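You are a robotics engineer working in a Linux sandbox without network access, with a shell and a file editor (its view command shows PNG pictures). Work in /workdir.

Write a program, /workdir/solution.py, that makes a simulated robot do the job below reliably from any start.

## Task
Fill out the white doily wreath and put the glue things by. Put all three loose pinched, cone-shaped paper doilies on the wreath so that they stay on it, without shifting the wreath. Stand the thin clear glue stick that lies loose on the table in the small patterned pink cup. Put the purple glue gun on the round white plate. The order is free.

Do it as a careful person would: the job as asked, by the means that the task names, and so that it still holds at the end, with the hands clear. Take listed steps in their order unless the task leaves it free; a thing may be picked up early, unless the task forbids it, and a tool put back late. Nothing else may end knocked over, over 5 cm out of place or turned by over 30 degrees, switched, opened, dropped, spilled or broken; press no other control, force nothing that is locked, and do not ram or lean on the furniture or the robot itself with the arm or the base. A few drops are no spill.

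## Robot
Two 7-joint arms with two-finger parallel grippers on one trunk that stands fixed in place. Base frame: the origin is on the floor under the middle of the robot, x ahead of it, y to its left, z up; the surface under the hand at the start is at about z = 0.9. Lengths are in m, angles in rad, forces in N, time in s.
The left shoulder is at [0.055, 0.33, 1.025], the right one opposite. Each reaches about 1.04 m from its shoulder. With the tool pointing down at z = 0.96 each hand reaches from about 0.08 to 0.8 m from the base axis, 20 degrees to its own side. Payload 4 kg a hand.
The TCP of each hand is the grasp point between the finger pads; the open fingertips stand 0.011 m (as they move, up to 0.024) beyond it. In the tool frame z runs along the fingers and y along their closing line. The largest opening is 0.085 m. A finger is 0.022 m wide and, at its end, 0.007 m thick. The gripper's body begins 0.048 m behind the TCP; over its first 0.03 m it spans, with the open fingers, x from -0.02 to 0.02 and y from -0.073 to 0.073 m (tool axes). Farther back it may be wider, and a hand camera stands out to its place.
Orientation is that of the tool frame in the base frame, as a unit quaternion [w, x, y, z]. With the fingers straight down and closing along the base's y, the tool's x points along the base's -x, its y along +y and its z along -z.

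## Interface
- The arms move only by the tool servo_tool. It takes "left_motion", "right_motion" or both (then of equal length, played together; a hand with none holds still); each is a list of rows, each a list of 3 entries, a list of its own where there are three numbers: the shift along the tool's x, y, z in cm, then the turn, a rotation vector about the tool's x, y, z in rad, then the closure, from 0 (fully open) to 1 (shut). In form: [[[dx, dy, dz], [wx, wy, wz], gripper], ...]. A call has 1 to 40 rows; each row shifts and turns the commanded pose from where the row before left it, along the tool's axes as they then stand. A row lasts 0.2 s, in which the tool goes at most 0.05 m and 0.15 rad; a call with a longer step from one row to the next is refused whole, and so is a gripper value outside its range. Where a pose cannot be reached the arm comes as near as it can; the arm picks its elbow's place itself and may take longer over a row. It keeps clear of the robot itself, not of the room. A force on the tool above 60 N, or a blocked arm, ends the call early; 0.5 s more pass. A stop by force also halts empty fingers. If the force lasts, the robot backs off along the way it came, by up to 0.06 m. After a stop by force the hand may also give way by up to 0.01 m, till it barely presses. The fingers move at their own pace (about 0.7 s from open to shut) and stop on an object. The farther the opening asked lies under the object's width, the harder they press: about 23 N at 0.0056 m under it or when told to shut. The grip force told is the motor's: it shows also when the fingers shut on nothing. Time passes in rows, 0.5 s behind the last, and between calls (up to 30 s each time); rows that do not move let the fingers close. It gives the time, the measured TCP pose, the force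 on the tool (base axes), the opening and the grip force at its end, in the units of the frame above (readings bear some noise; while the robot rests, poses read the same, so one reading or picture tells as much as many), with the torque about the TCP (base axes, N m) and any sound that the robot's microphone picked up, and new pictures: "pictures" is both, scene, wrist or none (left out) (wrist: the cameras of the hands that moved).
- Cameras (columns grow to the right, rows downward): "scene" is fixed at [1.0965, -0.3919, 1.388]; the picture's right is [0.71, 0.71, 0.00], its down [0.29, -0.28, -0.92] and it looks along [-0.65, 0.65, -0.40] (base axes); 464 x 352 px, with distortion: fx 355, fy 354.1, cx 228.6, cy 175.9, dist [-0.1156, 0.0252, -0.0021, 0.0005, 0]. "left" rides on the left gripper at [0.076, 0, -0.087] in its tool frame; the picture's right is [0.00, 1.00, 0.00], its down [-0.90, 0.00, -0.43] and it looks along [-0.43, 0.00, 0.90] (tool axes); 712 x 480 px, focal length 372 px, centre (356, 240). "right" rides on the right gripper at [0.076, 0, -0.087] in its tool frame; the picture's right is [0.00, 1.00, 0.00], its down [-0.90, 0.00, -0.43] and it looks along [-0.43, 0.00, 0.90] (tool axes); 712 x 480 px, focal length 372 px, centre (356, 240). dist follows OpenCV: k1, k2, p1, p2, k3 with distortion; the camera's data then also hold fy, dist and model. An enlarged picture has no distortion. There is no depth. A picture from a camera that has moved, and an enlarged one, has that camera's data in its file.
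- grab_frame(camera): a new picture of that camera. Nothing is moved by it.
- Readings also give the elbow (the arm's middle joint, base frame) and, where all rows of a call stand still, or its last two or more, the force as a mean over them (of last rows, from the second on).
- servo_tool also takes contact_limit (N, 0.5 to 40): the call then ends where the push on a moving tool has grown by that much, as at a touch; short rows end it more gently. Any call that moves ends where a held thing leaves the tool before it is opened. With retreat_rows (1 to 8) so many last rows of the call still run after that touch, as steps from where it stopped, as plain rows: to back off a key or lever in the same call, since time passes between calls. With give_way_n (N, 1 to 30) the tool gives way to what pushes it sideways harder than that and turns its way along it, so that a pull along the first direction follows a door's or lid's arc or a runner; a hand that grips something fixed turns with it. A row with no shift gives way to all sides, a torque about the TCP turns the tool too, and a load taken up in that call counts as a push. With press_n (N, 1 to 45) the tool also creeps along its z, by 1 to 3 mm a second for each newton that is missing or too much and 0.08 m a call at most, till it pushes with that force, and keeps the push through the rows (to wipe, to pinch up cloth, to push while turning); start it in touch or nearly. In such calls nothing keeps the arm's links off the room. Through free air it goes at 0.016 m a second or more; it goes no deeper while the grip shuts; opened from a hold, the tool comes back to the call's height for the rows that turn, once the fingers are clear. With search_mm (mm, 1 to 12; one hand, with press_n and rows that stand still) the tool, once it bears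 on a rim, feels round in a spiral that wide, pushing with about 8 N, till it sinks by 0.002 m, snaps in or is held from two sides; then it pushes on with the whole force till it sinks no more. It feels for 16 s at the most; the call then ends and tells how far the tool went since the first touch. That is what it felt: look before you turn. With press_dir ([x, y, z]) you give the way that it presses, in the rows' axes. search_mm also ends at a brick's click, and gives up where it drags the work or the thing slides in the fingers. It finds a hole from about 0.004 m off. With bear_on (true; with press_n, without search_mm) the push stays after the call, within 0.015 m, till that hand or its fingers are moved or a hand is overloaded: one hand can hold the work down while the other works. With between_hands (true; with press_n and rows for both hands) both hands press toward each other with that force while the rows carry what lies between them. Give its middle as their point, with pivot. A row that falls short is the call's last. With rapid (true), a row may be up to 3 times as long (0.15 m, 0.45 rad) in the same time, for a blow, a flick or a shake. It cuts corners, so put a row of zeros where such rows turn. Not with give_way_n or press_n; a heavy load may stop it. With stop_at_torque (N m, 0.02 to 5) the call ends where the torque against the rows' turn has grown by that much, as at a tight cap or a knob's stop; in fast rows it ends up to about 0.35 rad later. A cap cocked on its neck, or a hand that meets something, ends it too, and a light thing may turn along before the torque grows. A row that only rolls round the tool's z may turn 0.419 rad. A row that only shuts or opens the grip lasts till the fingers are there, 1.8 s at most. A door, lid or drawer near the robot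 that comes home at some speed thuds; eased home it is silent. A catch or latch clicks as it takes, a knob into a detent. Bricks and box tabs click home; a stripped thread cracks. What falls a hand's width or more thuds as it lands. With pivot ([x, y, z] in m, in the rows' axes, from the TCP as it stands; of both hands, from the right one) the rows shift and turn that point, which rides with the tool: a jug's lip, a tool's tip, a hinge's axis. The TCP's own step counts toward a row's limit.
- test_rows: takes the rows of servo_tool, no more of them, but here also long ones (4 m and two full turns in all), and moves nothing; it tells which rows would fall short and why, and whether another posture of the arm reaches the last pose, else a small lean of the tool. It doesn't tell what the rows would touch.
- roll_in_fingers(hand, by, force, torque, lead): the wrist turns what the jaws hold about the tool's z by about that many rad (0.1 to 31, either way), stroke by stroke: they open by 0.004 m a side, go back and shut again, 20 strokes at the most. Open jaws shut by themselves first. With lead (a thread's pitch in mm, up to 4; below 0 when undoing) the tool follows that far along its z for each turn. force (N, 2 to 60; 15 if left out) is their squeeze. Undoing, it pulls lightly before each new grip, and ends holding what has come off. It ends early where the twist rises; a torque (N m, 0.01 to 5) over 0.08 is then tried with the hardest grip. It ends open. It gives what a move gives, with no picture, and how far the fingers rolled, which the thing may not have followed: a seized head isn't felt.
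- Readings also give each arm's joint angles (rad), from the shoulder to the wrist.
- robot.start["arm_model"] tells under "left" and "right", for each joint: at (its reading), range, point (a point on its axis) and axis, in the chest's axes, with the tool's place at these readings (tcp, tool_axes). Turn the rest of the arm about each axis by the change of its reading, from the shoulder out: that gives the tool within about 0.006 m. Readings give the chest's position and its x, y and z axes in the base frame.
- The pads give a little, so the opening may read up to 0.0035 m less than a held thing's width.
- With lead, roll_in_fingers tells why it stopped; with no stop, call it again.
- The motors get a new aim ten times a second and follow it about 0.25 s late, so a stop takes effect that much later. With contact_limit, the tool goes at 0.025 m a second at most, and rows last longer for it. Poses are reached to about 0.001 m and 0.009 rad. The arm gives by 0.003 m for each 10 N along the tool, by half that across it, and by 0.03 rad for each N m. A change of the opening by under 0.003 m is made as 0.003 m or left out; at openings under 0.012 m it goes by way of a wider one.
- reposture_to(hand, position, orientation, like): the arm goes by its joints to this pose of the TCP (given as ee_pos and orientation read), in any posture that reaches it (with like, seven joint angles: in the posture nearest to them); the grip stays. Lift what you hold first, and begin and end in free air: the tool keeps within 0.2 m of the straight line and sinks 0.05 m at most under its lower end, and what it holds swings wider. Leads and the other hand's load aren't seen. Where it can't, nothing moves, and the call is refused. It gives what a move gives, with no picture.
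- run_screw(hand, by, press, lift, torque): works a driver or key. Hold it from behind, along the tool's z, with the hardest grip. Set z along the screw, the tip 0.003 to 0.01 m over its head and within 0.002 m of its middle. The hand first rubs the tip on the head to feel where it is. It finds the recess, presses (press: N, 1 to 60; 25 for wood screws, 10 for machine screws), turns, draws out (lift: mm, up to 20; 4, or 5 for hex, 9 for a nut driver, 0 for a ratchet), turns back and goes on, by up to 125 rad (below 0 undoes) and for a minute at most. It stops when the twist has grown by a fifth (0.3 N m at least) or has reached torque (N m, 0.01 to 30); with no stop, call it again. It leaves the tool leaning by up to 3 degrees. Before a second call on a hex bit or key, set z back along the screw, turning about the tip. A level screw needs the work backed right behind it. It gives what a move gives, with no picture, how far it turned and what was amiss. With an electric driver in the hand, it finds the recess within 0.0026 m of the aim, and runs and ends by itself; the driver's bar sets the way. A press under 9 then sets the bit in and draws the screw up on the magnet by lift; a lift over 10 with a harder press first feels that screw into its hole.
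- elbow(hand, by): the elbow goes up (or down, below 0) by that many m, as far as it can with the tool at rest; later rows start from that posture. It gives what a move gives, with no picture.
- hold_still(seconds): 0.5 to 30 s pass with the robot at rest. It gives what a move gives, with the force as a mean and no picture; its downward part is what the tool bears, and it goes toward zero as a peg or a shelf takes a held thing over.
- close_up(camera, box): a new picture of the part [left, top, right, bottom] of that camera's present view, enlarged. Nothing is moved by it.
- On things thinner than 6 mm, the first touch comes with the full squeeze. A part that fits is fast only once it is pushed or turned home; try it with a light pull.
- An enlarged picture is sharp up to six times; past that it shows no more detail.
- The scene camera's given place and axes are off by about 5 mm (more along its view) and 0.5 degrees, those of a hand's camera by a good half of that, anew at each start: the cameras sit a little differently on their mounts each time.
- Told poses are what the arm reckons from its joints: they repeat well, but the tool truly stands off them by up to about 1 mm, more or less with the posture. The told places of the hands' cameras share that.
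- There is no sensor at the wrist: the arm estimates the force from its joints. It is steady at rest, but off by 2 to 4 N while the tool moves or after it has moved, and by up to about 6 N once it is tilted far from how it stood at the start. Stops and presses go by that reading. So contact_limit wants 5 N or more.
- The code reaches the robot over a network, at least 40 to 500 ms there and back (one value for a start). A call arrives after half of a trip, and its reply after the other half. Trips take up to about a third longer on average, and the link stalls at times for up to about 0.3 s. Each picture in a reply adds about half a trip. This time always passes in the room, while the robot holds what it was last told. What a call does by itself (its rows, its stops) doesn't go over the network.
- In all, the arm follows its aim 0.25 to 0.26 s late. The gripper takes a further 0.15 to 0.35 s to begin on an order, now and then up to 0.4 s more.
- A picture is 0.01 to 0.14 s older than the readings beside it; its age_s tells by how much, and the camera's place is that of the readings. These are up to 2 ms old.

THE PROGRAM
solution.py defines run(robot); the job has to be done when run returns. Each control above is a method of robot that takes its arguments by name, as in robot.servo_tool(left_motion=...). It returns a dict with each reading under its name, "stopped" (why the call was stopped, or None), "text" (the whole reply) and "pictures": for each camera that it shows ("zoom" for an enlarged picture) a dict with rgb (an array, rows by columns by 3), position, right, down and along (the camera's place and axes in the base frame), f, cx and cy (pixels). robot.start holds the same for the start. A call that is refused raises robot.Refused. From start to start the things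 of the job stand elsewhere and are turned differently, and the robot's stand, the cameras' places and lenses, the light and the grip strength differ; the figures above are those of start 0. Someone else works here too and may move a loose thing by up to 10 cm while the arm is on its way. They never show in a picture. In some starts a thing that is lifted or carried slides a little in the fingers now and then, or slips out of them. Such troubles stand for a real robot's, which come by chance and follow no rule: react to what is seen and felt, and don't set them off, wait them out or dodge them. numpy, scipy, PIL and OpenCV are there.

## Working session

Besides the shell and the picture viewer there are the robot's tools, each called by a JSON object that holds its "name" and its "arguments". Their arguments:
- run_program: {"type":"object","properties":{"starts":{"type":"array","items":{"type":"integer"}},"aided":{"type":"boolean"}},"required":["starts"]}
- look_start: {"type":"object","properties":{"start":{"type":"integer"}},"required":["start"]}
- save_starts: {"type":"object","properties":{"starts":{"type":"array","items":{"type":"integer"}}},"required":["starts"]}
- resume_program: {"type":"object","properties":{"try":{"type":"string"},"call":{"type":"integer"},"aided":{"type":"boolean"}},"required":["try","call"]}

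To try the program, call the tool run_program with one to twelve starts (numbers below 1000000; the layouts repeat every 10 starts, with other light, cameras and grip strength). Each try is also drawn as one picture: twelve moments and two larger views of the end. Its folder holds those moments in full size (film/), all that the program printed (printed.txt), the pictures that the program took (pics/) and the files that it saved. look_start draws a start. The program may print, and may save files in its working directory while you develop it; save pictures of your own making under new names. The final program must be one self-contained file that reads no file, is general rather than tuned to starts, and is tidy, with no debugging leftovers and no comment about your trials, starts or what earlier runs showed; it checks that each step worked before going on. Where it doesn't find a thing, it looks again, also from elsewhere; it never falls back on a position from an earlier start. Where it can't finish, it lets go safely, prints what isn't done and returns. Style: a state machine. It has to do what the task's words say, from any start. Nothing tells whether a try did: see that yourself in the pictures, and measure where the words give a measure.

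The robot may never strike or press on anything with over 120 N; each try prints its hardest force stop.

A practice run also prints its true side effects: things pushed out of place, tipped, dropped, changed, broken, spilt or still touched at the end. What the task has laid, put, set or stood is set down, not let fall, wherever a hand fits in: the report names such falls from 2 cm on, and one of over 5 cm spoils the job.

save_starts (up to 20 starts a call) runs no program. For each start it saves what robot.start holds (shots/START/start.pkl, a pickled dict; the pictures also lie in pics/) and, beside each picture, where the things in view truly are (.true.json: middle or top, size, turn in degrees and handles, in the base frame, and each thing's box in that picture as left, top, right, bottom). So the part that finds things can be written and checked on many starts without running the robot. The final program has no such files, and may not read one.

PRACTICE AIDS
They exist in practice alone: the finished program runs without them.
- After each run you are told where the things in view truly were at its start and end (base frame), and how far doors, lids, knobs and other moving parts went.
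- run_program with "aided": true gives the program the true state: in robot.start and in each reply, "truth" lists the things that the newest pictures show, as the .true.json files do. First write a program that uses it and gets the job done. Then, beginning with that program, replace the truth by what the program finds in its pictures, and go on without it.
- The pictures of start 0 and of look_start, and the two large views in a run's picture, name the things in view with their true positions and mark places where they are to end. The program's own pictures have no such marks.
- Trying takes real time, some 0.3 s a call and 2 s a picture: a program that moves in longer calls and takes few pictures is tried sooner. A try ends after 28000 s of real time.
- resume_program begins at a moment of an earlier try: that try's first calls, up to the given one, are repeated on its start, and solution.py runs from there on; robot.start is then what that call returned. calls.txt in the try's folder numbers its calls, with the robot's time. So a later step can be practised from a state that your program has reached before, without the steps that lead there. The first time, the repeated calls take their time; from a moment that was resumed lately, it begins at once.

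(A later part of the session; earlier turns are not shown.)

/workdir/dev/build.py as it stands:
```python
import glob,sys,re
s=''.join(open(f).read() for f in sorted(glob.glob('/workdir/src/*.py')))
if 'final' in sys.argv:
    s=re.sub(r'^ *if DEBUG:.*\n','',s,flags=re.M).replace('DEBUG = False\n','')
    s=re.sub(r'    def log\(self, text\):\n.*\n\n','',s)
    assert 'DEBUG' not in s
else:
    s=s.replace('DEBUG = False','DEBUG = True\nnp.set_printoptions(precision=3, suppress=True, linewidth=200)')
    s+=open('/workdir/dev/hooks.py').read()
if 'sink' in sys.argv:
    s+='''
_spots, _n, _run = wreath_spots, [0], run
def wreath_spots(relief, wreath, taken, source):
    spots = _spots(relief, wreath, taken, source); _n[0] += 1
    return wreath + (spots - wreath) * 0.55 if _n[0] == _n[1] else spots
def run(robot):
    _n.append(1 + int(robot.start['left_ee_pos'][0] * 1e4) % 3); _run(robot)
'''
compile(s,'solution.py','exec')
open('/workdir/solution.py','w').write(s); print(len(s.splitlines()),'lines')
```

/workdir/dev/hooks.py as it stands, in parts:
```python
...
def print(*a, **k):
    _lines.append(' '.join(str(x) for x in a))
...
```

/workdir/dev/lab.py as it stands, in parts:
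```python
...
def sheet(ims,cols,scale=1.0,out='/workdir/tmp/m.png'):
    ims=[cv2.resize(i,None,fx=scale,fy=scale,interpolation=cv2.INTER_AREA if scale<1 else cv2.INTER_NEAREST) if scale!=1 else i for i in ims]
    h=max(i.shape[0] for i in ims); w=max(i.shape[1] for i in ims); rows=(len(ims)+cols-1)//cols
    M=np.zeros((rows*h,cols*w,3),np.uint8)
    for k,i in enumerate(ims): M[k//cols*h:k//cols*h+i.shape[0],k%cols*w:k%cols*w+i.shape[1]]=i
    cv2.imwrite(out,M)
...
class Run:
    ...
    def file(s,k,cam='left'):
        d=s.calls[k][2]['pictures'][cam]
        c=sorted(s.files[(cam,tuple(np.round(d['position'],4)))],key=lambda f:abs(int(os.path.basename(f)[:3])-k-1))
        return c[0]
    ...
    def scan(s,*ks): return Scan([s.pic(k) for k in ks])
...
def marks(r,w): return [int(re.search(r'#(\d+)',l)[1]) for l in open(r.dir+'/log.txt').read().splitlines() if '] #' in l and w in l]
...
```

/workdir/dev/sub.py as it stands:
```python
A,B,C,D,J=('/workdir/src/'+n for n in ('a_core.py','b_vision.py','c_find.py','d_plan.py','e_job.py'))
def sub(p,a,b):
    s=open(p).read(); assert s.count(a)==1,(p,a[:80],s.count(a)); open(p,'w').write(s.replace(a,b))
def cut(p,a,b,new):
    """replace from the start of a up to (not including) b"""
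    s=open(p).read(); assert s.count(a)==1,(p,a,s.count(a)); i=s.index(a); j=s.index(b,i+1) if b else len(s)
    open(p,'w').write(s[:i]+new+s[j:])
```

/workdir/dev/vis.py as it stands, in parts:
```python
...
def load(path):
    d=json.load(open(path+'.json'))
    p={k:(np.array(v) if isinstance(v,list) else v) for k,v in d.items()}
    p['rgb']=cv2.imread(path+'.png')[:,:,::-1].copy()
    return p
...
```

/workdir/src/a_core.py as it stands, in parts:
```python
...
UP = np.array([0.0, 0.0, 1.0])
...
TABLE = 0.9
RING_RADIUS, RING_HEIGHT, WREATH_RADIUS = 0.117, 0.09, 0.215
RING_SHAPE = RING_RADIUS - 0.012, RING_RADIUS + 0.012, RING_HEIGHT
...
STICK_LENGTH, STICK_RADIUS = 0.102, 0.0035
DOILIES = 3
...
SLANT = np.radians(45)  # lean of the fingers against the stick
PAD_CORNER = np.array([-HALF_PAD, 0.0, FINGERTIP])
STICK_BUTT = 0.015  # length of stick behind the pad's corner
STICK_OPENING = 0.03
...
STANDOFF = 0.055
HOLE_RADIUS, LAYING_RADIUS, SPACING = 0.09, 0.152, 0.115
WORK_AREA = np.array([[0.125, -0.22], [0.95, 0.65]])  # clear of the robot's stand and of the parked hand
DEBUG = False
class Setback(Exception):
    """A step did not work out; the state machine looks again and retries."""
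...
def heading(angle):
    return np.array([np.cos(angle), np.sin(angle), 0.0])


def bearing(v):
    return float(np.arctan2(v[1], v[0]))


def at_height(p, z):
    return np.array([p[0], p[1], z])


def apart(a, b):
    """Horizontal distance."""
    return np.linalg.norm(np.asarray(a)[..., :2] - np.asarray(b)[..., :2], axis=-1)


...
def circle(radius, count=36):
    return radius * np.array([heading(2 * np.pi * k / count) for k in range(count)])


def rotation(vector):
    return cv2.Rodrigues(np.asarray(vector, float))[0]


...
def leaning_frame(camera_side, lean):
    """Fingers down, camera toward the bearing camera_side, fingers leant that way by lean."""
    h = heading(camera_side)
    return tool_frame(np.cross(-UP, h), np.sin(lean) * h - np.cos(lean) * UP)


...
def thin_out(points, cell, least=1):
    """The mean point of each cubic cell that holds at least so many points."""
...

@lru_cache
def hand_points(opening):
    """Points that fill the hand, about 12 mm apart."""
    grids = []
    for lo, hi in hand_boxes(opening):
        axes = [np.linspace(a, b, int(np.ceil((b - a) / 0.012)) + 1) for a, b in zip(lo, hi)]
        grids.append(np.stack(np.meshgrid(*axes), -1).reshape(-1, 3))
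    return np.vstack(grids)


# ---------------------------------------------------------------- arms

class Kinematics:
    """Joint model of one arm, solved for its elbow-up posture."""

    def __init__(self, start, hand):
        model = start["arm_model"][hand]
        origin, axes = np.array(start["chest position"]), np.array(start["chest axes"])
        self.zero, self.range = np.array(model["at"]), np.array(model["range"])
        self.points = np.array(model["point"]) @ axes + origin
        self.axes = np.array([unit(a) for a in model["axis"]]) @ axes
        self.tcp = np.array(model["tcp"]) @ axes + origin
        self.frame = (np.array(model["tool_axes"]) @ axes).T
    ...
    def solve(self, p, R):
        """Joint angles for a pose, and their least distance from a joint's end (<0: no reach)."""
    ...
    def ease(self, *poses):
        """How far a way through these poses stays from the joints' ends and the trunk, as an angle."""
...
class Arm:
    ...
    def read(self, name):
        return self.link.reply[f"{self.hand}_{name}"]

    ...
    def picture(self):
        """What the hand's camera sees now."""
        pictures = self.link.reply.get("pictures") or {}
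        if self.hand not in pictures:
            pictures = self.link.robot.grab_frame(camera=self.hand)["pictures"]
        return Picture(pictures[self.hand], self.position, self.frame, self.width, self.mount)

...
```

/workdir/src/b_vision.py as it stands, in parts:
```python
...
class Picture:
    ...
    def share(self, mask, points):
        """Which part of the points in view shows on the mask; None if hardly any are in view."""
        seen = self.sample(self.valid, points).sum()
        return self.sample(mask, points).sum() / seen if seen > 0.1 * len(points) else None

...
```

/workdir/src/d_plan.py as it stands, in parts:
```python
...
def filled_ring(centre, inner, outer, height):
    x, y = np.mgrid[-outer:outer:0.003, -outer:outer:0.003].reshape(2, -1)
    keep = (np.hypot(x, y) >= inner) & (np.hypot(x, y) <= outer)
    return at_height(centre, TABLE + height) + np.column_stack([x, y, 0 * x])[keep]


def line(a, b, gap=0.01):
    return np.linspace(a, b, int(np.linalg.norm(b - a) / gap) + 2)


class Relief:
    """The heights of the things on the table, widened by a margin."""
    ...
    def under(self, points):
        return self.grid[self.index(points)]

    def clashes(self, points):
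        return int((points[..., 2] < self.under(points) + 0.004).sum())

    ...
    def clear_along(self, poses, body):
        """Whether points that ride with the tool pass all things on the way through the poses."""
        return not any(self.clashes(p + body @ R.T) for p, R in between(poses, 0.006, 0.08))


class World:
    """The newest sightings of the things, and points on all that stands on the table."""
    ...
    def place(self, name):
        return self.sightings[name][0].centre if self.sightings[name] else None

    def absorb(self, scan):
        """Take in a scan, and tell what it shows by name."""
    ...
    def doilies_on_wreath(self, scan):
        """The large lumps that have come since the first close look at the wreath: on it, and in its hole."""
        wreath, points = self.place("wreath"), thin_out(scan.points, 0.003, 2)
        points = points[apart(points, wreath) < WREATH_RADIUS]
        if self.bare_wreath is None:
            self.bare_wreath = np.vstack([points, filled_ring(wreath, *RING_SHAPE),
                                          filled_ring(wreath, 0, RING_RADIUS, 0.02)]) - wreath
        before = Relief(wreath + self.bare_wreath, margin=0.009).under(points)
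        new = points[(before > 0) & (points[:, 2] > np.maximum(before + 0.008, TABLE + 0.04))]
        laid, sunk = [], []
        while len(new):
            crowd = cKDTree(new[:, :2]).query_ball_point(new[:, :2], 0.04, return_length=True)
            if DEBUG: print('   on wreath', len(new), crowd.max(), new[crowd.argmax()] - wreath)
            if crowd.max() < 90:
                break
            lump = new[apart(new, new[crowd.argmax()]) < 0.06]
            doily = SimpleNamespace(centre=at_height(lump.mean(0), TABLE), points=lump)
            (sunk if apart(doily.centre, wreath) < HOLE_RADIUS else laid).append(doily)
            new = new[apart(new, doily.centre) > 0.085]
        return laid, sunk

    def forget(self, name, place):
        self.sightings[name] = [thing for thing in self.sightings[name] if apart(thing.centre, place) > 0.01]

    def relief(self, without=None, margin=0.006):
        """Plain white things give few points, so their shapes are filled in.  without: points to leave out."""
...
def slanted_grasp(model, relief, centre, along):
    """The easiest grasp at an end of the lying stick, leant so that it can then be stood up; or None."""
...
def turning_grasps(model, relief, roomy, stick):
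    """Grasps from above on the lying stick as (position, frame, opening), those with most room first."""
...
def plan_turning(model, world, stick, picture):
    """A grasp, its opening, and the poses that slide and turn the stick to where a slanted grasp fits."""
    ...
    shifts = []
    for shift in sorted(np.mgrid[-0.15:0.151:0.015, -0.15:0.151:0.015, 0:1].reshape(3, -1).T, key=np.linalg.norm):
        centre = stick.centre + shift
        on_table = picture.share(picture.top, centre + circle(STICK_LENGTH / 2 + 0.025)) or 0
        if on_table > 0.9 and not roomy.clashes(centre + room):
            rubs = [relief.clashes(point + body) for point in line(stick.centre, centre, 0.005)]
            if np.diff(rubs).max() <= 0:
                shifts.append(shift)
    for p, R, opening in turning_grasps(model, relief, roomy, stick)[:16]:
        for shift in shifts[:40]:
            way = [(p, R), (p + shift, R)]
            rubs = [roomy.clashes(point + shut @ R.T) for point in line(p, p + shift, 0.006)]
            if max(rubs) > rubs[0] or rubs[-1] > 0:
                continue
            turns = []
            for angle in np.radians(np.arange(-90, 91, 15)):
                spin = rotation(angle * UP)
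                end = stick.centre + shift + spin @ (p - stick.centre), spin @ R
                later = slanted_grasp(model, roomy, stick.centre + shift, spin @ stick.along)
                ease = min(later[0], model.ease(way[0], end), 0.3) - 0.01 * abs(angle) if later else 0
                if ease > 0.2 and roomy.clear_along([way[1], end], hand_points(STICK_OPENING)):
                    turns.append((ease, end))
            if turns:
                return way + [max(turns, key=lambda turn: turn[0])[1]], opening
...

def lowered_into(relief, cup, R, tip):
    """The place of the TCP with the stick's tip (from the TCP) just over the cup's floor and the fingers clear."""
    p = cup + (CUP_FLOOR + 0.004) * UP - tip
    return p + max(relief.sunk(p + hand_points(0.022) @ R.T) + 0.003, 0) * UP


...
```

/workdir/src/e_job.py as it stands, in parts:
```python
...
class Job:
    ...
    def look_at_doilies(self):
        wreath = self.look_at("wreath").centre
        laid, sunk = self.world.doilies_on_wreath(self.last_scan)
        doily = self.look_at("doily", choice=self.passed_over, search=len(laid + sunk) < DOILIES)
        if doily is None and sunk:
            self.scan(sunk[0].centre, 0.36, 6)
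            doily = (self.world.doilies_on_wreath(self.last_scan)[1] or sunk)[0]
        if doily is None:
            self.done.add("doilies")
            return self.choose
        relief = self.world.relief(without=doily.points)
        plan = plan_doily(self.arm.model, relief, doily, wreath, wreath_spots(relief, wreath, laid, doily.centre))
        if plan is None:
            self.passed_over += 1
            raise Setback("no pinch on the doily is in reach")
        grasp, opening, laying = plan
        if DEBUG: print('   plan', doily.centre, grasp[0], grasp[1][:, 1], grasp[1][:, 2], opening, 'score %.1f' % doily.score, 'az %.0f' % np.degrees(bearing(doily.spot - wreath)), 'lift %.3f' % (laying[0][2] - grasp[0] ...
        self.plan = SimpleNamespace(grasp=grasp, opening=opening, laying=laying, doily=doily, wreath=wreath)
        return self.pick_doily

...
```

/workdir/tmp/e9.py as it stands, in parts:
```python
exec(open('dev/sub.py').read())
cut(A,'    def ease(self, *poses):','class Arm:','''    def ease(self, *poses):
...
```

```bash
cd /workdir && cat > tmp/w8.py <<'E'
exec(open('/workdir/dev/lab.py').read())
rng=np.random.default_rng(1)
for run in sys.argv[1:]:
    r=Run(run); w=World(); model=Kinematics(r.calls[0][2],'left')
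    for ks in ((6,7,8),(9,10,11),(12,13,14),(15,16,17)):
        s=r.scan(*ks); f=w.absorb(s)
        if ks[0]==9: wide=s.references[0]
    st=f['stick'][0]; rel=w.relief(margin=0.003); res=Counter(); bad=[]; ts=[]
    for it in range(40):
        c=st.centre+rng.uniform(0.0,0.1)*heading(rng.uniform(0,6.3)); a=rotation(rng.uniform(-1.6,1.6)*UP)@st.along
        body=line(c-0.051*a,c+0.051*a,0.004)
        if rel.clashes(body) or wide.share(wide.top|wide.pale,body+0.0*UP)<0.95: continue
        k=SimpleNamespace(centre=c,along=a); t=time.time()
        if slanted_grasp(model,w.relief(),c,a): res['slant']+=1; continue
        try:
            way,o=plan_turning(model,w,k,wide); p,R=way[0]; cl=w.relief(margin=0.003).clashes(p+hand_points(o)@R.T)
            res['turn' if cl==0 else 'turn-clash']+=1
            if cl: bad.append(('clash',cl,c[:2].round(3).tolist(),round(np.degrees(bearing(a)))))
        except Setback: res['fail']+=1; bad.append(('fail',c[:2].round(3).tolist(),round(np.degrees(bearing(a)))))
        ts.append(round(time.time()-t,1))
    print(run,dict(res),'t',sorted(ts)[-4:],'cup',w.place('cup'),bad,flush=True)
E
sed -i 's/np.radians(np.arange(-90, 91, 15))/np.radians(np.arange(-165, 166, 15))/' src/d_plan.py
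(timeout 500 python3 tmp/w8.py 012_start13 012_start8 > tmp/o1.txt &  timeout 500 python3 tmp/w8.py 012_start14 012_start11 > tmp/o2.txt; wait); cat tmp/o1.txt tmp/o2.txt
```

```text
012_start13 {'turn': 23, 'slant': 4, 'fail': 5} t [15.3, 19.2, 21.8, 22.7] cup [0.2483 0.0835 0.9   ] [('fail', [0.185, 0.124], 176), ('fail', [0.193, 0.172], 146), ('fail', [0.164, 0.217], 116), ('fail', [0.203, 0.115], 87), ('fail', [0.247, 0.275], 55)]
012_start8 {'turn': 18, 'slant': 16, 'fail': 1} t [1.9, 18.9, 19.9, 31.2] cup [0.2589 0.0073 0.9   ] [('fail', [0.164, 0.182], 62)]
```

```bash
cd /workdir && cat > tmp/w9.py <<'E'
exec(open('/workdir/dev/lab.py').read())
r=Run('012_start13'); w=World(); model=Kinematics(r.calls[0][2],'left')
for ks in ((6,7,8),(9,10,11),(12,13,14),(15,16,17)):
    s=r.scan(*ks); f=w.absorb(s)
relief,roomy=w.relief(),w.relief(margin=0.015)
for c,a in (([0.247,0.275],55),([0.193,0.172],146),([0.203,0.115],87)):
    k=SimpleNamespace(centre=at_height(c,TABLE),along=heading(np.radians(a)))
    print(c,a,[(round(np.degrees(bearing(R[:,0]))),round(R[2,0],1),round(model.solve(p,R)[0][6],1)) for p,R,o in turning_grasps(model,relief,roomy,k)[:16]])
# which camera sides give a slanted grasp / a top grasp at some places
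for c in ([0.15,0.2],[0.2,0.2],[0.25,0.2],[0.3,0.2],[0.2,0.1],[0.3,0.3]):
    row=[];row2=[];row3=[]
    for a in range(0,360,15):
        R=leaning_frame(np.radians(a),SLANT); p=at_height(c,TABLE)-(STICK_LENGTH/2-STICK_BUTT)*heading(np.radians(a))-R@PAD_CORNER
        row.append('%4.1f'%model.ease((p,R),(p+0.12*UP,R)))
        R=leaning_frame(np.radians(a),0); p=at_height(c,TABLE+0.024); row2.append('%4.1f'%model.ease((p,R),(p+0.12*UP,R))); row3.append('%4.1f'%model.solve(p,R)[0][6])
    print(c); print(' a    ',' '.join('%4d'%a for a in range(0,360,15))); print(' slant',' '.join(row)); print(' top  ',' '.join(row2)); print(' q7   ',' '.join(row3))
E
python3 tmp/w9.py
```

```text
[0.247, 0.275] 55 [(55, np.float64(0.0), np.float64(-1.3)), (-125, np.float64(0.0), np.float64(1.9)), (55, np.float64(0.0), np.float64(-1.2)), (-125, np.float64(0.0), np.float64(1.9)), (55, np.float64(0.0), np.float64(-1.3)), (-125, np.float64(0.0), np.float64(2.0)), (55, np.float64(0.0), np.float64(-1.2)), (-125, np.float64(0.0), np.float64(1.8)), (55, np.float64(0.0), np.float64(-1.3)), (-125, np.float64(0.0), np.float64(2.0)), (55, np.float64(0.0), np.float64(-1.1)), (-125, np.float64(0.0), np.float64(1.8)), (55, np.float64(0.0), np.float64(-1.4)), (-125, np.float64(0.0), np.float64(2.0)), (55, np.float64(0.0), np.float64(-1.1)), (-125, np.float64(0.0), np.float64(1.8))]
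[0.193, 0.172] 146 [(146, np.float64(0.0), np.float64(2.9)), (-34, np.float64(0.0), np.float64(-0.3)), (146, np.float64(0.0), np.float64(2.9)), (-34, np.float64(0.0), np.float64(-0.3)), (146, np.float64(0.0), np.float64(2.9)), (-34, np.float64(0.0), np.float64(-0.3)), (146, np.float64(0.0), np.float64(2.9)), (-34, np.float64(0.0), np.float64(-0.3)), (146, np.float64(0.0), np.float64(2.9)), (-34, np.float64(0.0), np.float64(-0.3)), (146, np.float64(0.0), np.float64(2.8)), (-34, np.float64(0.0), np.float64(-0.2)), (146, np.float64(0.0), np.float64(2.9)), (-34, np.float64(0.0), np.float64(-0.3)), (146, np.float64(0.0), np.float64(2.8)), (-34, np.float64(0.0), np.float64(-0.2))]
[0.203, 0.115] 87 [(-93, np.float64(0.0), np.float64(0.7)), (87, np.float64(0.0), np.float64(-2.4)), (87, np.float64(0.0), np.float64(-2.4)), (-93, np.float64(0.0), np.float64(0.8)), (-93, np.float64(0.0), np.float64(0.7)), (87, np.float64(0.0), np.float64(-2.4)), (87, np.float64(0.4), np.float64(-2.7)), (87, np.float64(0.0), np.float64(-2.4)), (-93, np.float64(0.0), np.float64(0.7)), (87, np.float64(0.0), np.float64(-2.4)), (-93, np.float64(0.0), np.float64(0.7)), (87, np.float64(0.0), np.float64(-2.4)), (-93, np.float64(0.0), np.float64(0.8)), (87, np.float64(0.0), np.float64(-2.4)), (-93, np.float64(0.0), np.float64(0.7)), (87, np.float64(0.4), np.float64(-2.7))]
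[0.15, 0.2]
 a        0   15   30   45   60   75   90  105  120  135  150  165  180  195  210  225  240  255  270  285  300  315  330  345
 slant  0.0 -1.0 -1.0 -1.0 -1.0 -1.0  0.1 -1.0 -1.0 -1.0  0.0  0.1  0.1  0.2  0.2  0.2  0.1 -1.0 -1.0 -1.0 -1.0 -1.0 -1.0 -1.0
 top    0.1  0.1  0.1  0.1  0.1  0.1  0.1  0.1  0.0  0.1  0.1  0.1  0.1  0.1  0.1  0.1  0.1  0.1  0.1  0.1  0.1  0.1  0.1  0.1
 q7    -1.0 -1.2 -1.5 -1.7 -2.0 -2.3 -2.5 -2.8 -3.1  3.0  2.7  2.4  2.2  1.9  1.7  1.4  1.1  0.9  0.6  0.4  0.1 -0.2 -0.4 -0.7
[0.2, 0.2]
 a        0   15   30   45   60   75   90  105  120  135  150  165  180  195  210  225  240  255  270  285  300  315  330  345
 slant -1.0 -1.0 -1.0 -1.0 -1.0  0.2  0.1  0.1  0.0 -1.0 -1.0  0.0  0.1  0.2  0.2  0.2  0.2  0.1 -1.0 -1.0 -1.0 -1.0 -1.0 -1.0
 top    0.1  0.1  0.1  0.1  0.1  0.1  0.1  0.1  0.1 -1.0  0.1  0.1  0.1  0.1  0.1  0.1  0.1  0.1  0.1  0.1  0.1  0.1  0.1  0.1
 q7    -0.7 -1.0 -1.3 -1.5 -1.8 -2.1 -2.3 -2.6 -2.8 -3.1  2.9  2.7  2.4  2.1  1.9  1.6  1.4  1.1  0.8  0.6  0.3  0.0 -0.2 -0.5
[0.25, 0.2]
 a        0   15   30   45   60   75   90  105  120  135  150  165  180  195  210  225  240  255  270  285  300  315  330  345
 slant -1.0 -1.0 -1.0 -1.0  0.3  0.3  0.2  0.1  0.1 -1.0 -1.0  0.0  0.1  0.2  0.2  0.3  0.3  0.2  0.1 -1.0 -1.0 -1.0 -1.0 -1.0
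 top    0.2  0.2  0.2  0.2  0.2  0.2  0.2  0.2  0.2  0.1 -1.0  0.2  0.2  0.2  0.2  0.2  0.2  0.2  0.2  0.2  0.2  0.2  0.2  0.2
 q7    -0.6 -0.9 -1.1 -1.4 -1.6 -1.9 -2.2 -2.4 -2.7 -2.9  3.1  2.8  2.5  2.3  2.0  1.8  1.5  1.2  1.0  0.7  0.5  0.2 -0.1 -0.3
[0.3, 0.2]
 a        0   15   30   45   60   75   90  105  120  135  150  165  180  195  210  225  240  255  270  285  300  315  330  345
 slant -1.0 -1.0 -1.0  0.3  0.4  0.3  0.2  0.2  0.1  0.0 -1.0  0.0  0.1  0.1  0.2  0.3  0.4  0.4  0.2  0.0 -1.0 -1.0 -1.0 -1.0
 top    0.3  0.3  0.3  0.3  0.3  0.3  0.3  0.3  0.3  0.2 -1.0  0.1  0.3  0.3  0.3  0.3  0.3  0.3  0.3  0.3  0.3  0.3  0.3  0.3
 q7    -0.5 -0.8 -1.0 -1.3 -1.5 -1.8 -2.1 -2.3 -2.6 -2.8 -3.1  2.9  2.7  2.4  2.1  1.9  1.6  1.3  1.1  0.8  0.6  0.3  0.0 -0.2
[0.2, 0.1]
 a        0   15   30   45   60   75   90  105  120  135  150  165  180  195  210  225  240  255  270  285  300  315  330  345
 slant -1.0 -1.0 -1.0 -1.0  0.3  0.2  0.1  0.0 -1.0  0.0  0.1  0.2  0.2  0.3  0.4  0.3  0.2 -1.0 -1.0 -1.0 -1.0 -1.0 -1.0 -1.0
 top    0.3  0.3  0.3  0.3  0.3  0.3  0.3  0.2 -1.0  0.1  0.3  0.3  0.3  0.3  0.3  0.3  0.3  0.3  0.3  0.3  0.3  0.3  0.3  0.3
 q7    -1.0 -1.3 -1.5 -1.8 -2.1 -2.3 -2.6 -2.9 -3.1  2.9  2.6  2.4  2.1  1.9  1.6  1.3  1.1  0.8  0.6  0.3  0.0 -0.2 -0.5 -0.8
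[0.3, 0.3]
 a        0   15   30   45   60   75   90  105  120  135  150  165  180  195  210  225  240  255  270  285  300  315  330  345
 slant -1.0 -1.0 -1.0  0.0  0.2  0.3  0.3  0.3  0.2  0.1  0.1 -1.0 -1.0  0.0  0.1  0.2  0.3  0.3  0.3  0.2  0.0 -1.0 -1.0 -1.0
 top    0.2  0.2  0.2  0.2  0.2  0.2  0.2  0.2  0.2  0.2  0.2  0.1  0.0  0.2  0.2  0.2  0.2  0.2  0.2  0.2  0.2  0.2  0.2  0.2
 q7    -0.1 -0.4 -0.6 -0.9 -1.2 -1.4 -1.7 -2.0 -2.2 -2.5 -2.7 -3.0  3.0  2.8  2.5  2.2  2.0  1.7  1.5  1.2  0.9  0.7  0.4  0.1
```

```bash
cd /workdir && cat > tmp/e10.py <<'E'
exec(open('dev/sub.py').read())
cut(D,"    for p, R, opening in turning_grasps(model, relief, roomy, stick)[:16]:","def lowered_into(",'''
    @lru_cache
    def good_turns(shift):
        """The turns after which a slanted grasp fits the stick so shifted, best first."""
        grasps = [(slanted_grasp(model, roomy, stick.centre + shift, rotation(angle * UP) @ stick.along), angle)
                  for angle in np.radians(np.arange(-120, 121, 15))]
        ranked = sorted((0.01 * abs(angle) - min(grasp[0], 0.3), angle) for grasp, angle in grasps if grasp)
        return [rotation(angle * UP) for cost, angle in ranked if cost < -0.2]

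    for (p, R, opening), shift in product(turning_grasps(model, relief, roomy, stick)[:16], shifts[:40]):
        rubs = [roomy.clashes(point + shut @ R.T) for point in line(p, p + shift, 0.006)]
        if max(rubs) > rubs[0] or rubs[-1] > 0:
            continue
        for spin in good_turns(tuple(shift)):
            way = [(p, R), (p + shift, R), (stick.centre + shift + spin @ (p - stick.centre), spin @ R)]
            if (model.ease(way[2]) > 0.18 and model.ease(*way) > 0.05
                    and roomy.clear_along(way[1:], hand_points(STICK_OPENING))):
                return way, opening
    raise Setback("there is no room to turn the stick")


''')
E
python3 tmp/e10.py
(timeout 500 python3 tmp/w8.py 012_start13 012_start8 012_start9 > tmp/o1.txt &  timeout 500 python3 tmp/w8.py 012_start14 012_start11 012_start10 > tmp/o2.txt; wait); cat tmp/o1.txt tmp/o2.txt
```

```text
012_start13 {'turn': 27, 'slant': 4, 'fail': 1} t [0.6, 0.9, 1.2, 1.3] cup [0.2483 0.0835 0.9   ] [('fail', [0.203, 0.115], 87)]
012_start8 {'turn': 19, 'slant': 16} t [0.2, 0.2, 0.3, 1.5] cup [0.2589 0.0073 0.9   ] []
012_start9 {'slant': 7, 'turn': 17, 'fail': 1} t [0.8, 1.0, 1.4, 1.4] cup [0.2878 0.1349 0.9   ] [('fail', [0.229, 0.161], 29)]
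012_start14 {'turn': 30, 'slant': 6} t [0.8, 1.0, 1.1, 2.0] cup [0.2102 0.0552 0.9   ] []
012_start11 {'turn': 21, 'slant': 18, 'fail': 1} t [0.2, 0.2, 1.5, 1.8] cup [ 0.1653 -0.0664  0.9   ] [('fail', [0.116, 0.18], 62)]
012_start10 {'slant': 15, 'turn': 21} t [0.2, 0.2, 0.2, 0.2] cup [0.1627 0.0096 0.9   ] []
```

```bash
cd /workdir && cat > tmp/w9.py <<'E'
exec(open('/workdir/dev/lab.py').read())
for run,c,a in (('012_start13',[0.203,0.115],87),('012_start9',[0.229,0.161],29),('012_start11',[0.116,0.18],62)):
    r=Run(run); w=World(); model=Kinematics(r.calls[0][2],'left')
    for ks in ((6,7,8),(9,10,11),(12,13,14),(15,16,17)):
        s=r.scan(*ks); f=w.absorb(s)
        if ks[0]==9: picture=s.references[0]
    relief,roomy=w.relief(),w.relief(margin=0.015)
    stick=SimpleNamespace(centre=at_height(c,TABLE),along=heading(np.radians(a)))
    body, shut = line(*np.outer([-0.5, 0.5], STICK_LENGTH * stick.along), 0.004), hand_points(0.008)
    room = filled_ring(np.zeros(3), 0, STICK_LENGTH / 2, 0)[::7] * [1, 1, 0]
    shifts=[];n0=0
    for shift in sorted(np.mgrid[-0.15:0.151:0.015, -0.15:0.151:0.015, 0:1].reshape(3, -1).T, key=np.linalg.norm):
        centre = stick.centre + shift
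        on_table = picture.share(picture.top, centre + circle(STICK_LENGTH / 2 + 0.025)) or 0
        if on_table > 0.9 and not roomy.clashes(centre + room):
            n0+=1
            rubs = [relief.clashes(point + body) for point in line(stick.centre, centre, 0.005)]
            if np.diff(rubs).max() <= 0: shifts.append(shift)
    G=turning_grasps(model, relief, roomy, stick)
    print(run,n0,len(shifts),np.round(shifts[:12],3).tolist(),len(G))
    for p,R,o in G[:4]:
        print('  ',p,R[:,2],o,relief.clashes(p+hand_points(o)@R.T),[[roomy.clashes(point + shut @ R.T) for point in line(p, p + shift, 0.006)] for shift in shifts[:3]])
E
python3 tmp/w9.py
```

```text
012_start13 17 3 [[0.06, 0.12, 0.0], [0.06, 0.135, 0.0], [0.075, 0.15, 0.0]] 96
   [0.2049 0.151  0.924 ] [-0. -0. -1.] 0.03 0 [[0, 0, 0, 0, 0, 0, 0, 0, 0, 0, 0, 0, 0, 0, 0, 0, 0, 0, 0, 0, 0, 0, 0, 0], [0, 0, 0, 0, 0, 0, 0, 0, 0, 0, 0, 0, 0, 0, 0, 0, 0, 0, 0, 0, 0, 0, 0, 0, 0, 0], [0, 0, 0, 0, 0, 0, 0, 0, 0, 0, 0, 0, 0, 0, 0, 0, 0, 0, 0, 0, 0, 0, 0, 0, 0, 0, 0, 0, 0]]
   [0.2049 0.151  0.924 ] [ 0.  0. -1.] 0.03 0 [[0, 0, 0, 0, 0, 0, 0, 0, 0, 0, 0, 0, 0, 0, 0, 0, 0, 0, 0, 0, 0, 0, 0, 0], [0, 0, 0, 0, 0, 0, 0, 0, 0, 0, 0, 0, 0, 0, 0, 0, 0, 0, 0, 0, 0, 0, 0, 0, 0, 0], [0, 0, 0, 0, 0, 0, 0, 0, 0, 0, 0, 0, 0, 0, 0, 0, 0, 0, 0, 0, 0, 0, 0, 0, 0, 0, 0, 0, 0]]
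   [0.2053 0.1589 0.924 ] [ 0.  0. -1.] 0.03 0 [[0, 0, 0, 0, 0, 0, 0, 0, 0, 0, 0, 0, 0, 0, 0, 0, 0, 0, 0, 0, 0, 0, 0, 0], [0, 0, 0, 0, 0, 0, 0, 0, 0, 0, 0, 0, 0, 0, 0, 0, 0, 0, 0, 0, 0, 0, 0, 0, 0, 0], [0, 0, 0, 0, 0, 0, 0, 0, 0, 0, 0, 0, 0, 0, 0, 0, 0, 0, 0, 0, 0, 0, 0, 0, 0, 0, 0, 0, 4]]
   [0.2053 0.1589 0.924 ] [-0. -0. -1.] 0.03 0 [[0, 0, 0, 0, 0, 0, 0, 0, 0, 0, 0, 0, 0, 0, 0, 0, 0, 0, 0, 0, 0, 0, 0, 0], [0, 0, 0, 0, 0, 0, 0, 0, 0, 0, 0, 0, 0, 0, 0, 0, 0, 0, 0, 0, 0, 0, 0, 0, 0, 0], [0, 0, 0, 0, 0, 0, 0, 0, 0, 0, 0, 0, 0, 0, 0, 0, 0, 0, 0, 0, 0, 0, 0, 0, 0, 0, 0, 0, 4]]
012_start9 16 16 [[0.09, 0.075, 0.0], [0.09, 0.09, 0.0], [0.09, 0.105, 0.0], [0.105, 0.105, 0.0], [0.09, 0.12, 0.0], [0.105, 0.12, 0.0], [0.09, 0.135, 0.0], [0.12, 0.12, 0.0], [0.105, 0.135, 0.0], [0.09, 0.15, 0.0], [0.12, 0.135, 0.0], [0.105, 0.15, 0.0]] 144
   [0.2045 0.1474 0.924 ] [ 0.  0. -1.] 0.03 0 [[0, 2, 7, 14, 19, 26, 32, 34, 46, 52, 51, 52, 53, 47, 37, 33, 26, 18, 11, 8, 2], [0, 2, 7, 13, 20, 21, 23, 32, 33, 36, 39, 45, 33, 32, 26, 18, 17, 10, 5, 3, 1, 1, 0], [0, 1, 7, 9, 17, 21, 20, 22, 27, 28, 27, 26, 29, 19, 13, 13, 7, 5, 3, 2, 1, 0, 0, 0, 0]]
   [0.2045 0.1474 0.924 ] [-0. -0. -1.] 0.03 0 [[0, 2, 7, 14, 19, 26, 32, 34, 46, 52, 51, 52, 53, 47, 37, 33, 26, 18, 11, 8, 2], [0, 2, 7, 13, 20, 21, 23, 32, 33, 36, 39, 45, 33, 32, 26, 18, 17, 10, 5, 3, 1, 1, 0], [0, 1, 7, 9, 17, 21, 20, 22, 27, 28, 27, 26, 29, 19, 13, 13, 7, 5, 3, 2, 1, 0, 0, 0, 0]]
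   [0.1975 0.1435 0.924 ] [ 0.  0. -1.] 0.03 0 [[0, 0, 1, 3, 9, 15, 21, 24, 33, 36, 45, 48, 51, 52, 46, 37, 34, 26, 18, 11, 8], [0, 0, 1, 3, 8, 9, 15, 21, 26, 31, 30, 35, 39, 33, 30, 25, 18, 15, 11, 5, 3, 2, 1], [0, 0, 0, 2, 8, 9, 14, 20, 17, 17, 20, 25, 25, 22, 15, 9, 9, 7, 5, 3, 2, 1, 0, 0, 0]]
   [0.1975 0.1435 0.924 ] [-0. -0. -1.] 0.03 0 [[0, 0, 1, 3, 9, 15, 21, 24, 33, 36, 45, 48, 51, 52, 46, 37, 34, 26, 18, 11, 8], [0, 0, 1, 3, 8, 9, 15, 21, 26, 31, 30, 35, 39, 33, 30, 25, 18, 15, 11, 5, 3, 2, 1], [0, 0, 0, 2, 8, 9, 14, 20, 17, 17, 20, 25, 25, 22, 15, 9, 9, 7, 5, 3, 2, 1, 0, 0, 0]]
012_start11 30 30 [[0.105, 0.0, 0.0], [0.105, -0.015, 0.0], [0.105, 0.015, 0.0], [0.105, -0.03, 0.0], [0.105, 0.03, 0.0], [0.105, -0.045, 0.0], [0.105, 0.045, 0.0], [0.12, 0.0, 0.0], [0.105, -0.06, 0.0], [0.12, -0.015, 0.0], [0.12, 0.015, 0.0], [0.12, -0.03, 0.0]] 0
```

```bash
cd /workdir && rm -f tmp/m.png && cat > tmp/w10.py <<'E'
exec(open('/workdir/dev/lab.py').read())
import pickle
data=[]
for run in sorted(os.listdir('runs')):
    if run[:3] not in('010','011','012') or run=='012_start14': continue
    r=Run(run); L=marks(r,'look_at_doilies'); w=World(); o=3 if run[:3]=='012' else 0
    w.absorb(r.scan(3+o,4+o,5+o))
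    for j,k in enumerate(L):
        ks=[k+1,k+2,k+3]
        if not all('left' in r.calls[i][2]['pictures'] for i in ks): continue
        s=r.scan(*ks); w.absorb(s); w.doilies_on_wreath(s); W=w.place('wreath')
        tr=[t['centre'] for t in r.calls[ks[0]][2].get('truth',[]) if t['name']=='pinched doily' and apart(t['centre'],W)<0.22]
        data.append(dict(run=run,j=j,W=W,points=thin_out(s.points,0.003,2),bare=w.bare_wreath,truth=np.array(tr).reshape(-1,3),file=r.file(ks[0])))
pickle.dump(data,open('tmp/wr.pkl','wb')); print(len(data))
E
python3 tmp/w10.py; cat > tmp/w11.py <<'E'
exec(open('/workdir/dev/lab.py').read())
data=pickle.load(open('tmp/wr.pkl','rb')); ims=[]
for d in data:
    if len(d['truth'])==0 or not ((apart(d['truth'],d['W'])<0.115).any()): continue
    W=d['W']; pts=d['points']; pts=pts[apart(pts,W)<WREATH_RADIUS]
    before=Relief(W+d['bare'],margin=0.009).under(pts)
    new=pts[(before>0)&(pts[:,2]>np.maximum(before+0.008,TABLE+0.04))]
    im=np.zeros((260,260,3),np.uint8); px=lambda p:((p[...,:2]-W[:2])/0.0017+130).astype(int)
    new=new[np.argsort(new[:,2])]
    col=cv2.applyColorMap(np.clip((new[:,2]-TABLE-0.03)/0.15*255,0,255).astype(np.uint8)[:,None],cv2.COLORMAP_JET)[:,0]
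    for (u,v),c in zip(px(new),col): cv2.circle(im,(int(u),int(v)),1,c.tolist(),-1)
    cv2.circle(im,(130,130),int(RING_RADIUS/0.0017),(200,200,200),1)
    for t in d['truth']: cv2.drawMarker(im,tuple(px(t).tolist()),(255,255,255),cv2.MARKER_CROSS,10,2)
    cv2.putText(im,d['run'][1:]+' %d '%d['j'],(2,12),0,0.45,(255,255,255)); cv2.putText(im,' '.join('%.2f'%z for z in d['truth'][:,2]),(2,254),0,0.45,(255,255,255)); ims.append(im)
print(len(ims)); sheet(ims,6)
E
python3 tmp/w11.py
```

```text
77
14
```

View /workdir/tmp/m.png

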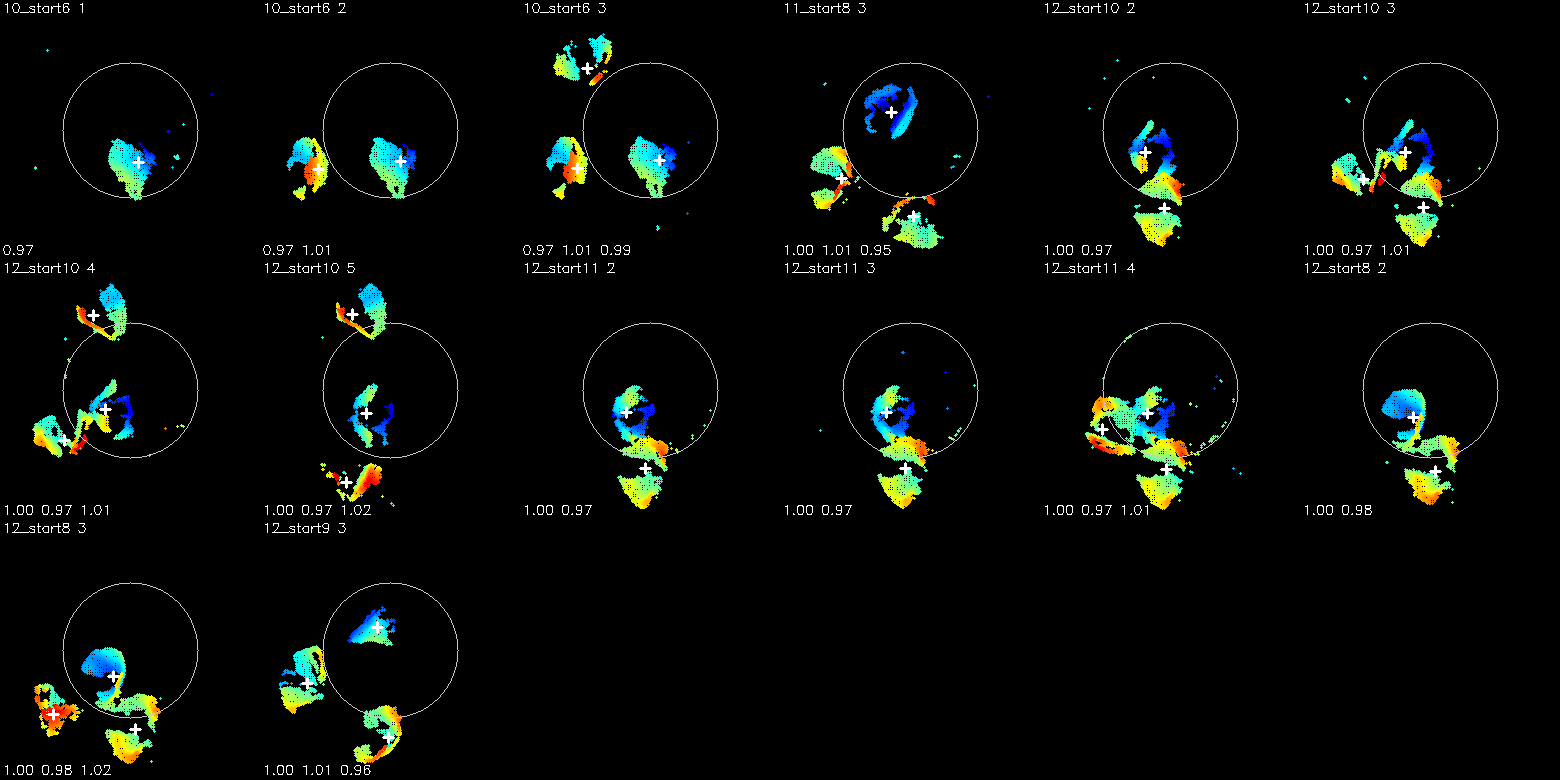

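```bash
cd /workdir && cat > tmp/w12.py <<'E'
exec(open('/workdir/dev/lab.py').read())
data=pickle.load(open('tmp/wr.pkl','rb'))
for d in data:
    W=d['W']; pts=d['points']; pts=pts[apart(pts,W)<WREATH_RADIUS]
    before=Relief(W+d['bare'],margin=0.009).under(pts)
    new=pts[(before>0)&(pts[:,2]>np.maximum(before+0.008,TABLE+0.04))]
    if len(d['truth'])==0 and len(new)<20: continue
    r=apart(new,W); tr=apart(d['truth'],W) if len(d['truth']) else np.array([])
    out=new[r>0.105]; laid=[]
    while len(out):
        crowd=cKDTree(out[:,:2]).query_ball_point(out[:,:2],0.045,return_length=True)
        if crowd.max()<25: break
        c=out[apart(out,out[crowd.argmax()])<0.06].mean(0); laid.append((int(crowd.max()),round(float(apart(d['truth'],c).min()),3) if len(tr) else None)); out=out[apart(out,c)>0.075]
    print(d['run'],d['j'],'true r',np.round(tr,3),'hole',(r<0.06).sum(),(r<0.07).sum(),laid, '' if (tr>0.1).sum()==sum(c>=90 for c,_ in laid) else 'WRONG')
E
python3 tmp/w12.py
```

```text
010_start0 1 true r [0.141] hole 0 0 [(571, 0.014)] 
010_start0 2 true r [0.14  0.144] hole 0 0 [(632, 0.017), (606, 0.015)] 
010_start0 3 true r [0.142 0.145 0.146] hole 3 6 [(630, 0.018), (623, 0.013), (383, 0.017)] 
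010_start2 1 true r [0.152] hole 0 0 [(518, 0.009)] 
010_start2 2 true r [0.149 0.15 ] hole 0 0 [(629, 0.005), (519, 0.012)] 
010_start2 3 true r [0.147 0.149 0.156] hole 0 0 [(699, 0.004), (577, 0.013), (489, 0.014)] 
010_start4 1 true r [0.148] hole 0 0 [(36, 0.109)] WRONG
010_start4 2 true r [0.145 0.149] hole 73 135 [(547, 0.023), (379, 0.008), (50, 0.092)] 
010_start4 3 true r [0.144 0.149 0.137] hole 57 106 [(451, 0.025), (302, 0.019), (172, 0.018)] 
010_start6 1 true r [0.057] hole 260 387 [(36, 0.055)] 
010_start6 2 true r [0.056 0.139] hole 282 395 [(541, 0.016), (28, 0.056)] 
010_start6 3 true r [0.054 0.139 0.148] hole 303 414 [(555, 0.017), (311, 0.016)] 
011_start1 1 true r [0.136] hole 0 0 [(536, 0.02)] 
011_start1 2 true r [0.137 0.143] hole 0 0 [(592, 0.017), (567, 0.019)] 
011_start1 3 true r [0.138 0.141 0.152] hole 0 0 [(601, 0.017), (554, 0.008), (550, 0.019)] 
011_start12 1 true r [0.15] hole 0 0 [(335, 0.02)] 
011_start12 2 true r [0.151 0.14 ] hole 0 1 [(428, 0.021), (376, 0.02)] 
011_start12 3 true r [0.149 0.14  0.149] hole 0 2 [(494, 0.02), (432, 0.019), (344, 0.012)] 
011_start16 2 true r [0.147] hole 0 0 [(386, 0.005)] 
011_start16 3 true r [0.152 0.15 ] hole 0 0 [(474, 0.01), (459, 0.01)] 
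011_start16 4 true r [0.152 0.151 0.15 ] hole 0 0 [(460, 0.009), (426, 0.011), (300, 0.013)] 
011_start3 1 true r [0.138] hole 0 0 [(571, 0.017)] 
011_start3 2 true r [0.154 0.138] hole 0 0 [(679, 0.018), (538, 0.015)] 
011_start3 3 true r [0.155 0.139 0.154] hole 0 0 [(561, 0.017), (448, 0.018), (335, 0.007)] 
011_start5 1 true r [0.133] hole 0 0 [(496, 0.022)] 
011_start5 2 true r [0.132 0.134] hole 0 0 [(735, 0.01), (503, 0.022)] 
011_start5 3 true r [0.133 0.133 0.15 ] hole 0 5 [(740, 0.01), (509, 0.022), (358, 0.007)] 
011_start7 1 true r [0.155] hole 0 0 [(585, 0.011)] 
011_start7 2 true r [0.156 0.149] hole 0 0 [(577, 0.011), (564, 0.013)] 
011_start7 3 true r [0.155 0.149 0.148] hole 0 0 [(561, 0.013), (518, 0.011), (325, 0.01)] 
011_start8 1 true r [0.148] hole 0 0 [(446, 0.018)] 
011_start8 2 true r [0.149 0.144] hole 0 0 [(575, 0.018), (398, 0.019)] 
011_start8 3 true r [0.147 0.142 0.043] hole 331 399 [(592, 0.017), (445, 0.018)] 
011_start9 2 true r [0.143] hole 0 0 [(364, 0.019)] 
011_start9 3 true r [0.144 0.123] hole 0 2 [(385, 0.031), (382, 0.024)] 
011_start9 4 true r [0.142 0.145 0.124] hole 0 0 [(694, 0.012), (375, 0.021), (369, 0.031)] 
012_start10 1 true r [0.135] hole 0 0 [(593, 0.016)] 
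012_start10 2 true r [0.134 0.056] hole 215 310 [(611, 0.017)] 
012_start10 3 true r [0.133 0.057 0.141] hole 202 290 [(532, 0.019), (494, 0.018)] 
012_start10 4 true r [0.141 0.053 0.141] hole 184 273 [(534, 0.015), (466, 0.014)] 
012_start10 5 true r [0.143 0.057 0.174] hole 184 229 [(512, 0.015), (504, 0.028)] 
012_start10 6 true r [0.144 0.162 0.174] hole 0 0 [(649, 0.008), (582, 0.026), (486, 0.015)] 
012_start11 1 true r [0.135] hole 9 10 [(759, 0.013)] 
012_start11 2 true r [0.134 0.055] hole 261 328 [(561, 0.018)] 
012_start11 3 true r [0.134 0.054] hole 269 343 [(600, 0.017)] 
012_start11 4 true r [0.136 0.055 0.133] hole 274 337 [(665, 0.015), (417, 0.011)] 
012_start13 1 true r [0.134] hole 0 10 [(640, 0.019), (31, 0.115)] 
012_start13 2 true r [0.134 0.144] hole 0 18 [(672, 0.018), (424, 0.02)] 
012_start13 3 true r [0.131 0.141] hole 5 10 [(642, 0.022), (429, 0.019), (32, 0.176)] 
012_start13 4 true r [0.133 0.142 0.157] hole 9 22 [(730, 0.018), (665, 0.011), (496, 0.018), (102, 0.118)] WRONG
012_start8 1 true r [0.138] hole 0 0 [(515, 0.015)] 
012_start8 2 true r [0.139 0.055] hole 375 462 [(563, 0.014)] 
012_start8 3 true r [0.136 0.052 0.171] hole 359 443 [(517, 0.016), (499, 0.008)] 
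012_start8 4 true r [0.136 0.138 0.17 ] hole 0 0 [(571, 0.01), (570, 0.016), (550, 0.016)] 
012_start9 1 true r [0.148] hole 0 0 [(529, 0.012)] 
012_start9 2 true r [0.151 0.149] hole 0 0 [(580, 0.013), (527, 0.008)] 
012_start9 3 true r [0.152 0.149 0.044] hole 326 434 [(547, 0.008), (531, 0.012)] 
012_start9 4 true r [0.151 0.148 0.153] hole 3 3 [(667, 0.014), (628, 0.01), (419, 0.027)] 
```

```bash
cd /workdir && rm -f tmp/m.png && cat > tmp/w13.py <<'E'
exec(open('/workdir/dev/lab.py').read())
data=pickle.load(open('tmp/wr.pkl','rb')); ims=[]
for d in data:
    if d['run']=='010_start4':
        print(d['j'],d['W'],len(d['points']),d['truth'].tolist(),d['file']); ims.append(cv2.imread(d['file']+'.png'))
print([t for t in Run('010_start4').calls[0][2]['truth'] if 'wreath' in t['name']])
sheet(ims[:4],2,0.8)
E
python3 tmp/w13.py
```

```text
0 [0.5932 0.3886 0.9   ] 9351 [] /workdir/runs/010_start4/pics/065_left
1 [0.5932 0.3886 0.9   ] 4459 [[0.539, 0.526, 1.009]] /workdir/runs/010_start4/pics/097_left
2 [0.595  0.3918 0.9   ] 13397 [[0.539, 0.526, 1.009], [0.451, 0.432, 0.993]] /workdir/runs/010_start4/pics/152_left
3 [0.5946 0.3934 0.9   ] 13056 [[0.539, 0.526, 1.009], [0.451, 0.432, 0.993], [0.496, 0.298, 1.006]] /workdir/runs/010_start4/pics/171_left
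[{'name': 'doily wreath', 'centre': [0.593, 0.391, 0.958], 'size': [0.398, 0.406, 0.117], 'yaw': 0.0, 'tilt': 0, 'foot_top_z': [0.9, 1.017]}]
```

View /workdir/tmp/m.png

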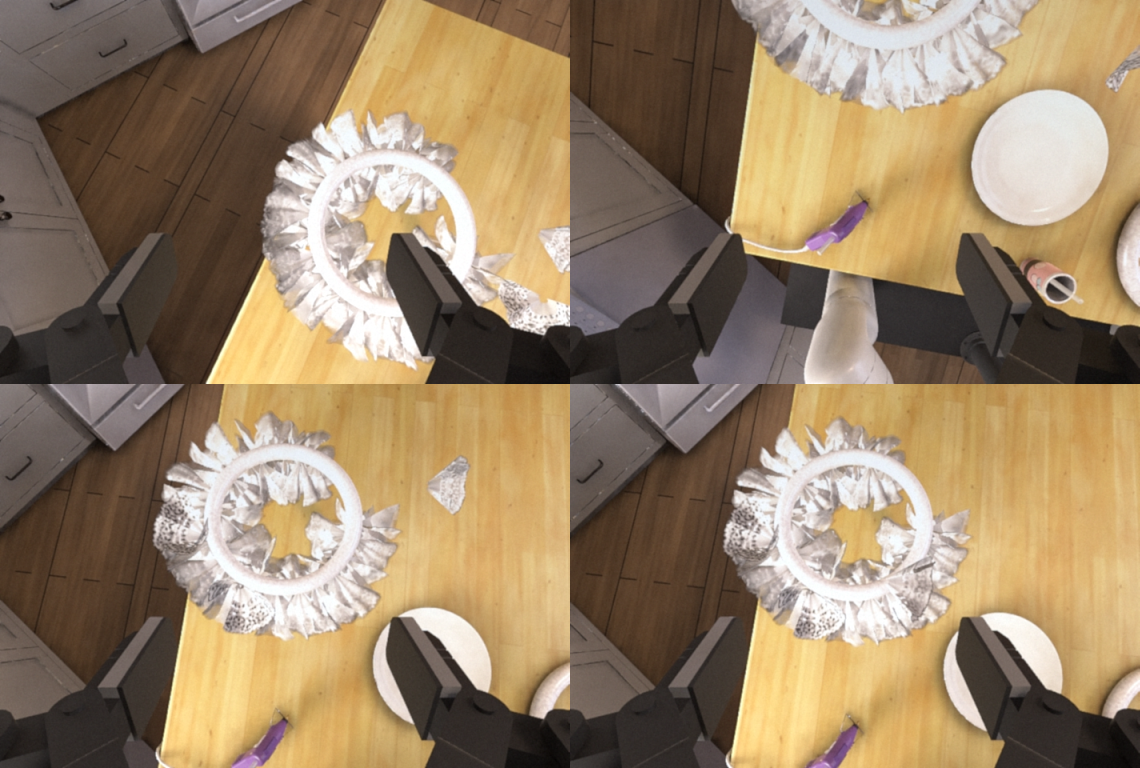

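```bash
cd /workdir && cat > tmp/e11.py <<'E'
exec(open('dev/sub.py').read())
cut(D,"        laid, sunk = [], []\n","    def forget(",'''        lump = lambda part: SimpleNamespace(centre=at_height(part.mean(0), TABLE), points=part)
        radius = apart(new, wreath)
        sunk = lump(new[radius < HOLE_RADIUS]) if (radius < HOLE_RADIUS - 0.02).sum() > 110 else None
        laid, rest = [], new[radius > RING_SHAPE[0]]
        while len(rest):
            crowd = cKDTree(rest[:, :2]).query_ball_point(rest[:, :2], 0.045, return_length=True)
            if DEBUG: print('   on wreath', len(rest), crowd.max(), rest[crowd.argmax()] - wreath, 'hole', (radius < 0.06).sum())
            if crowd.max() < 150:
                break
            laid.append(lump(rest[apart(rest, rest[crowd.argmax()]) < 0.06]))
            rest = rest[apart(rest, laid[-1].centre) > 0.075]
        return laid, sunk

''')
sub(D,'''"""The large lumps that have come since the first close look at the wreath: on it, and in its hole."""''','''"""What has come since the first close look at the wreath: the lumps on it, and one in its hole or None."""''')
sub(A,"HOLE_RADIUS, LAYING_RADIUS, SPACING = 0.09,","HOLE_RADIUS, LAYING_RADIUS, SPACING = 0.08,")
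sub(J,'''search=len(laid + sunk) < DOILIES)
        if doily is None and sunk:
            self.scan(sunk[0].centre, 0.36, 6)
            doily = (self.world.doilies_on_wreath(self.last_scan)[1] or sunk)[0]
''','''search=not sunk and len(laid) < DOILIES)
        if doily is None and sunk:
            self.scan(sunk.centre, 0.36, 6)
            doily = self.world.doilies_on_wreath(self.last_scan)[1] or sunk
''')
E
python3 tmp/e11.py && python3 dev/build.py
```

```text
1549 lines
```

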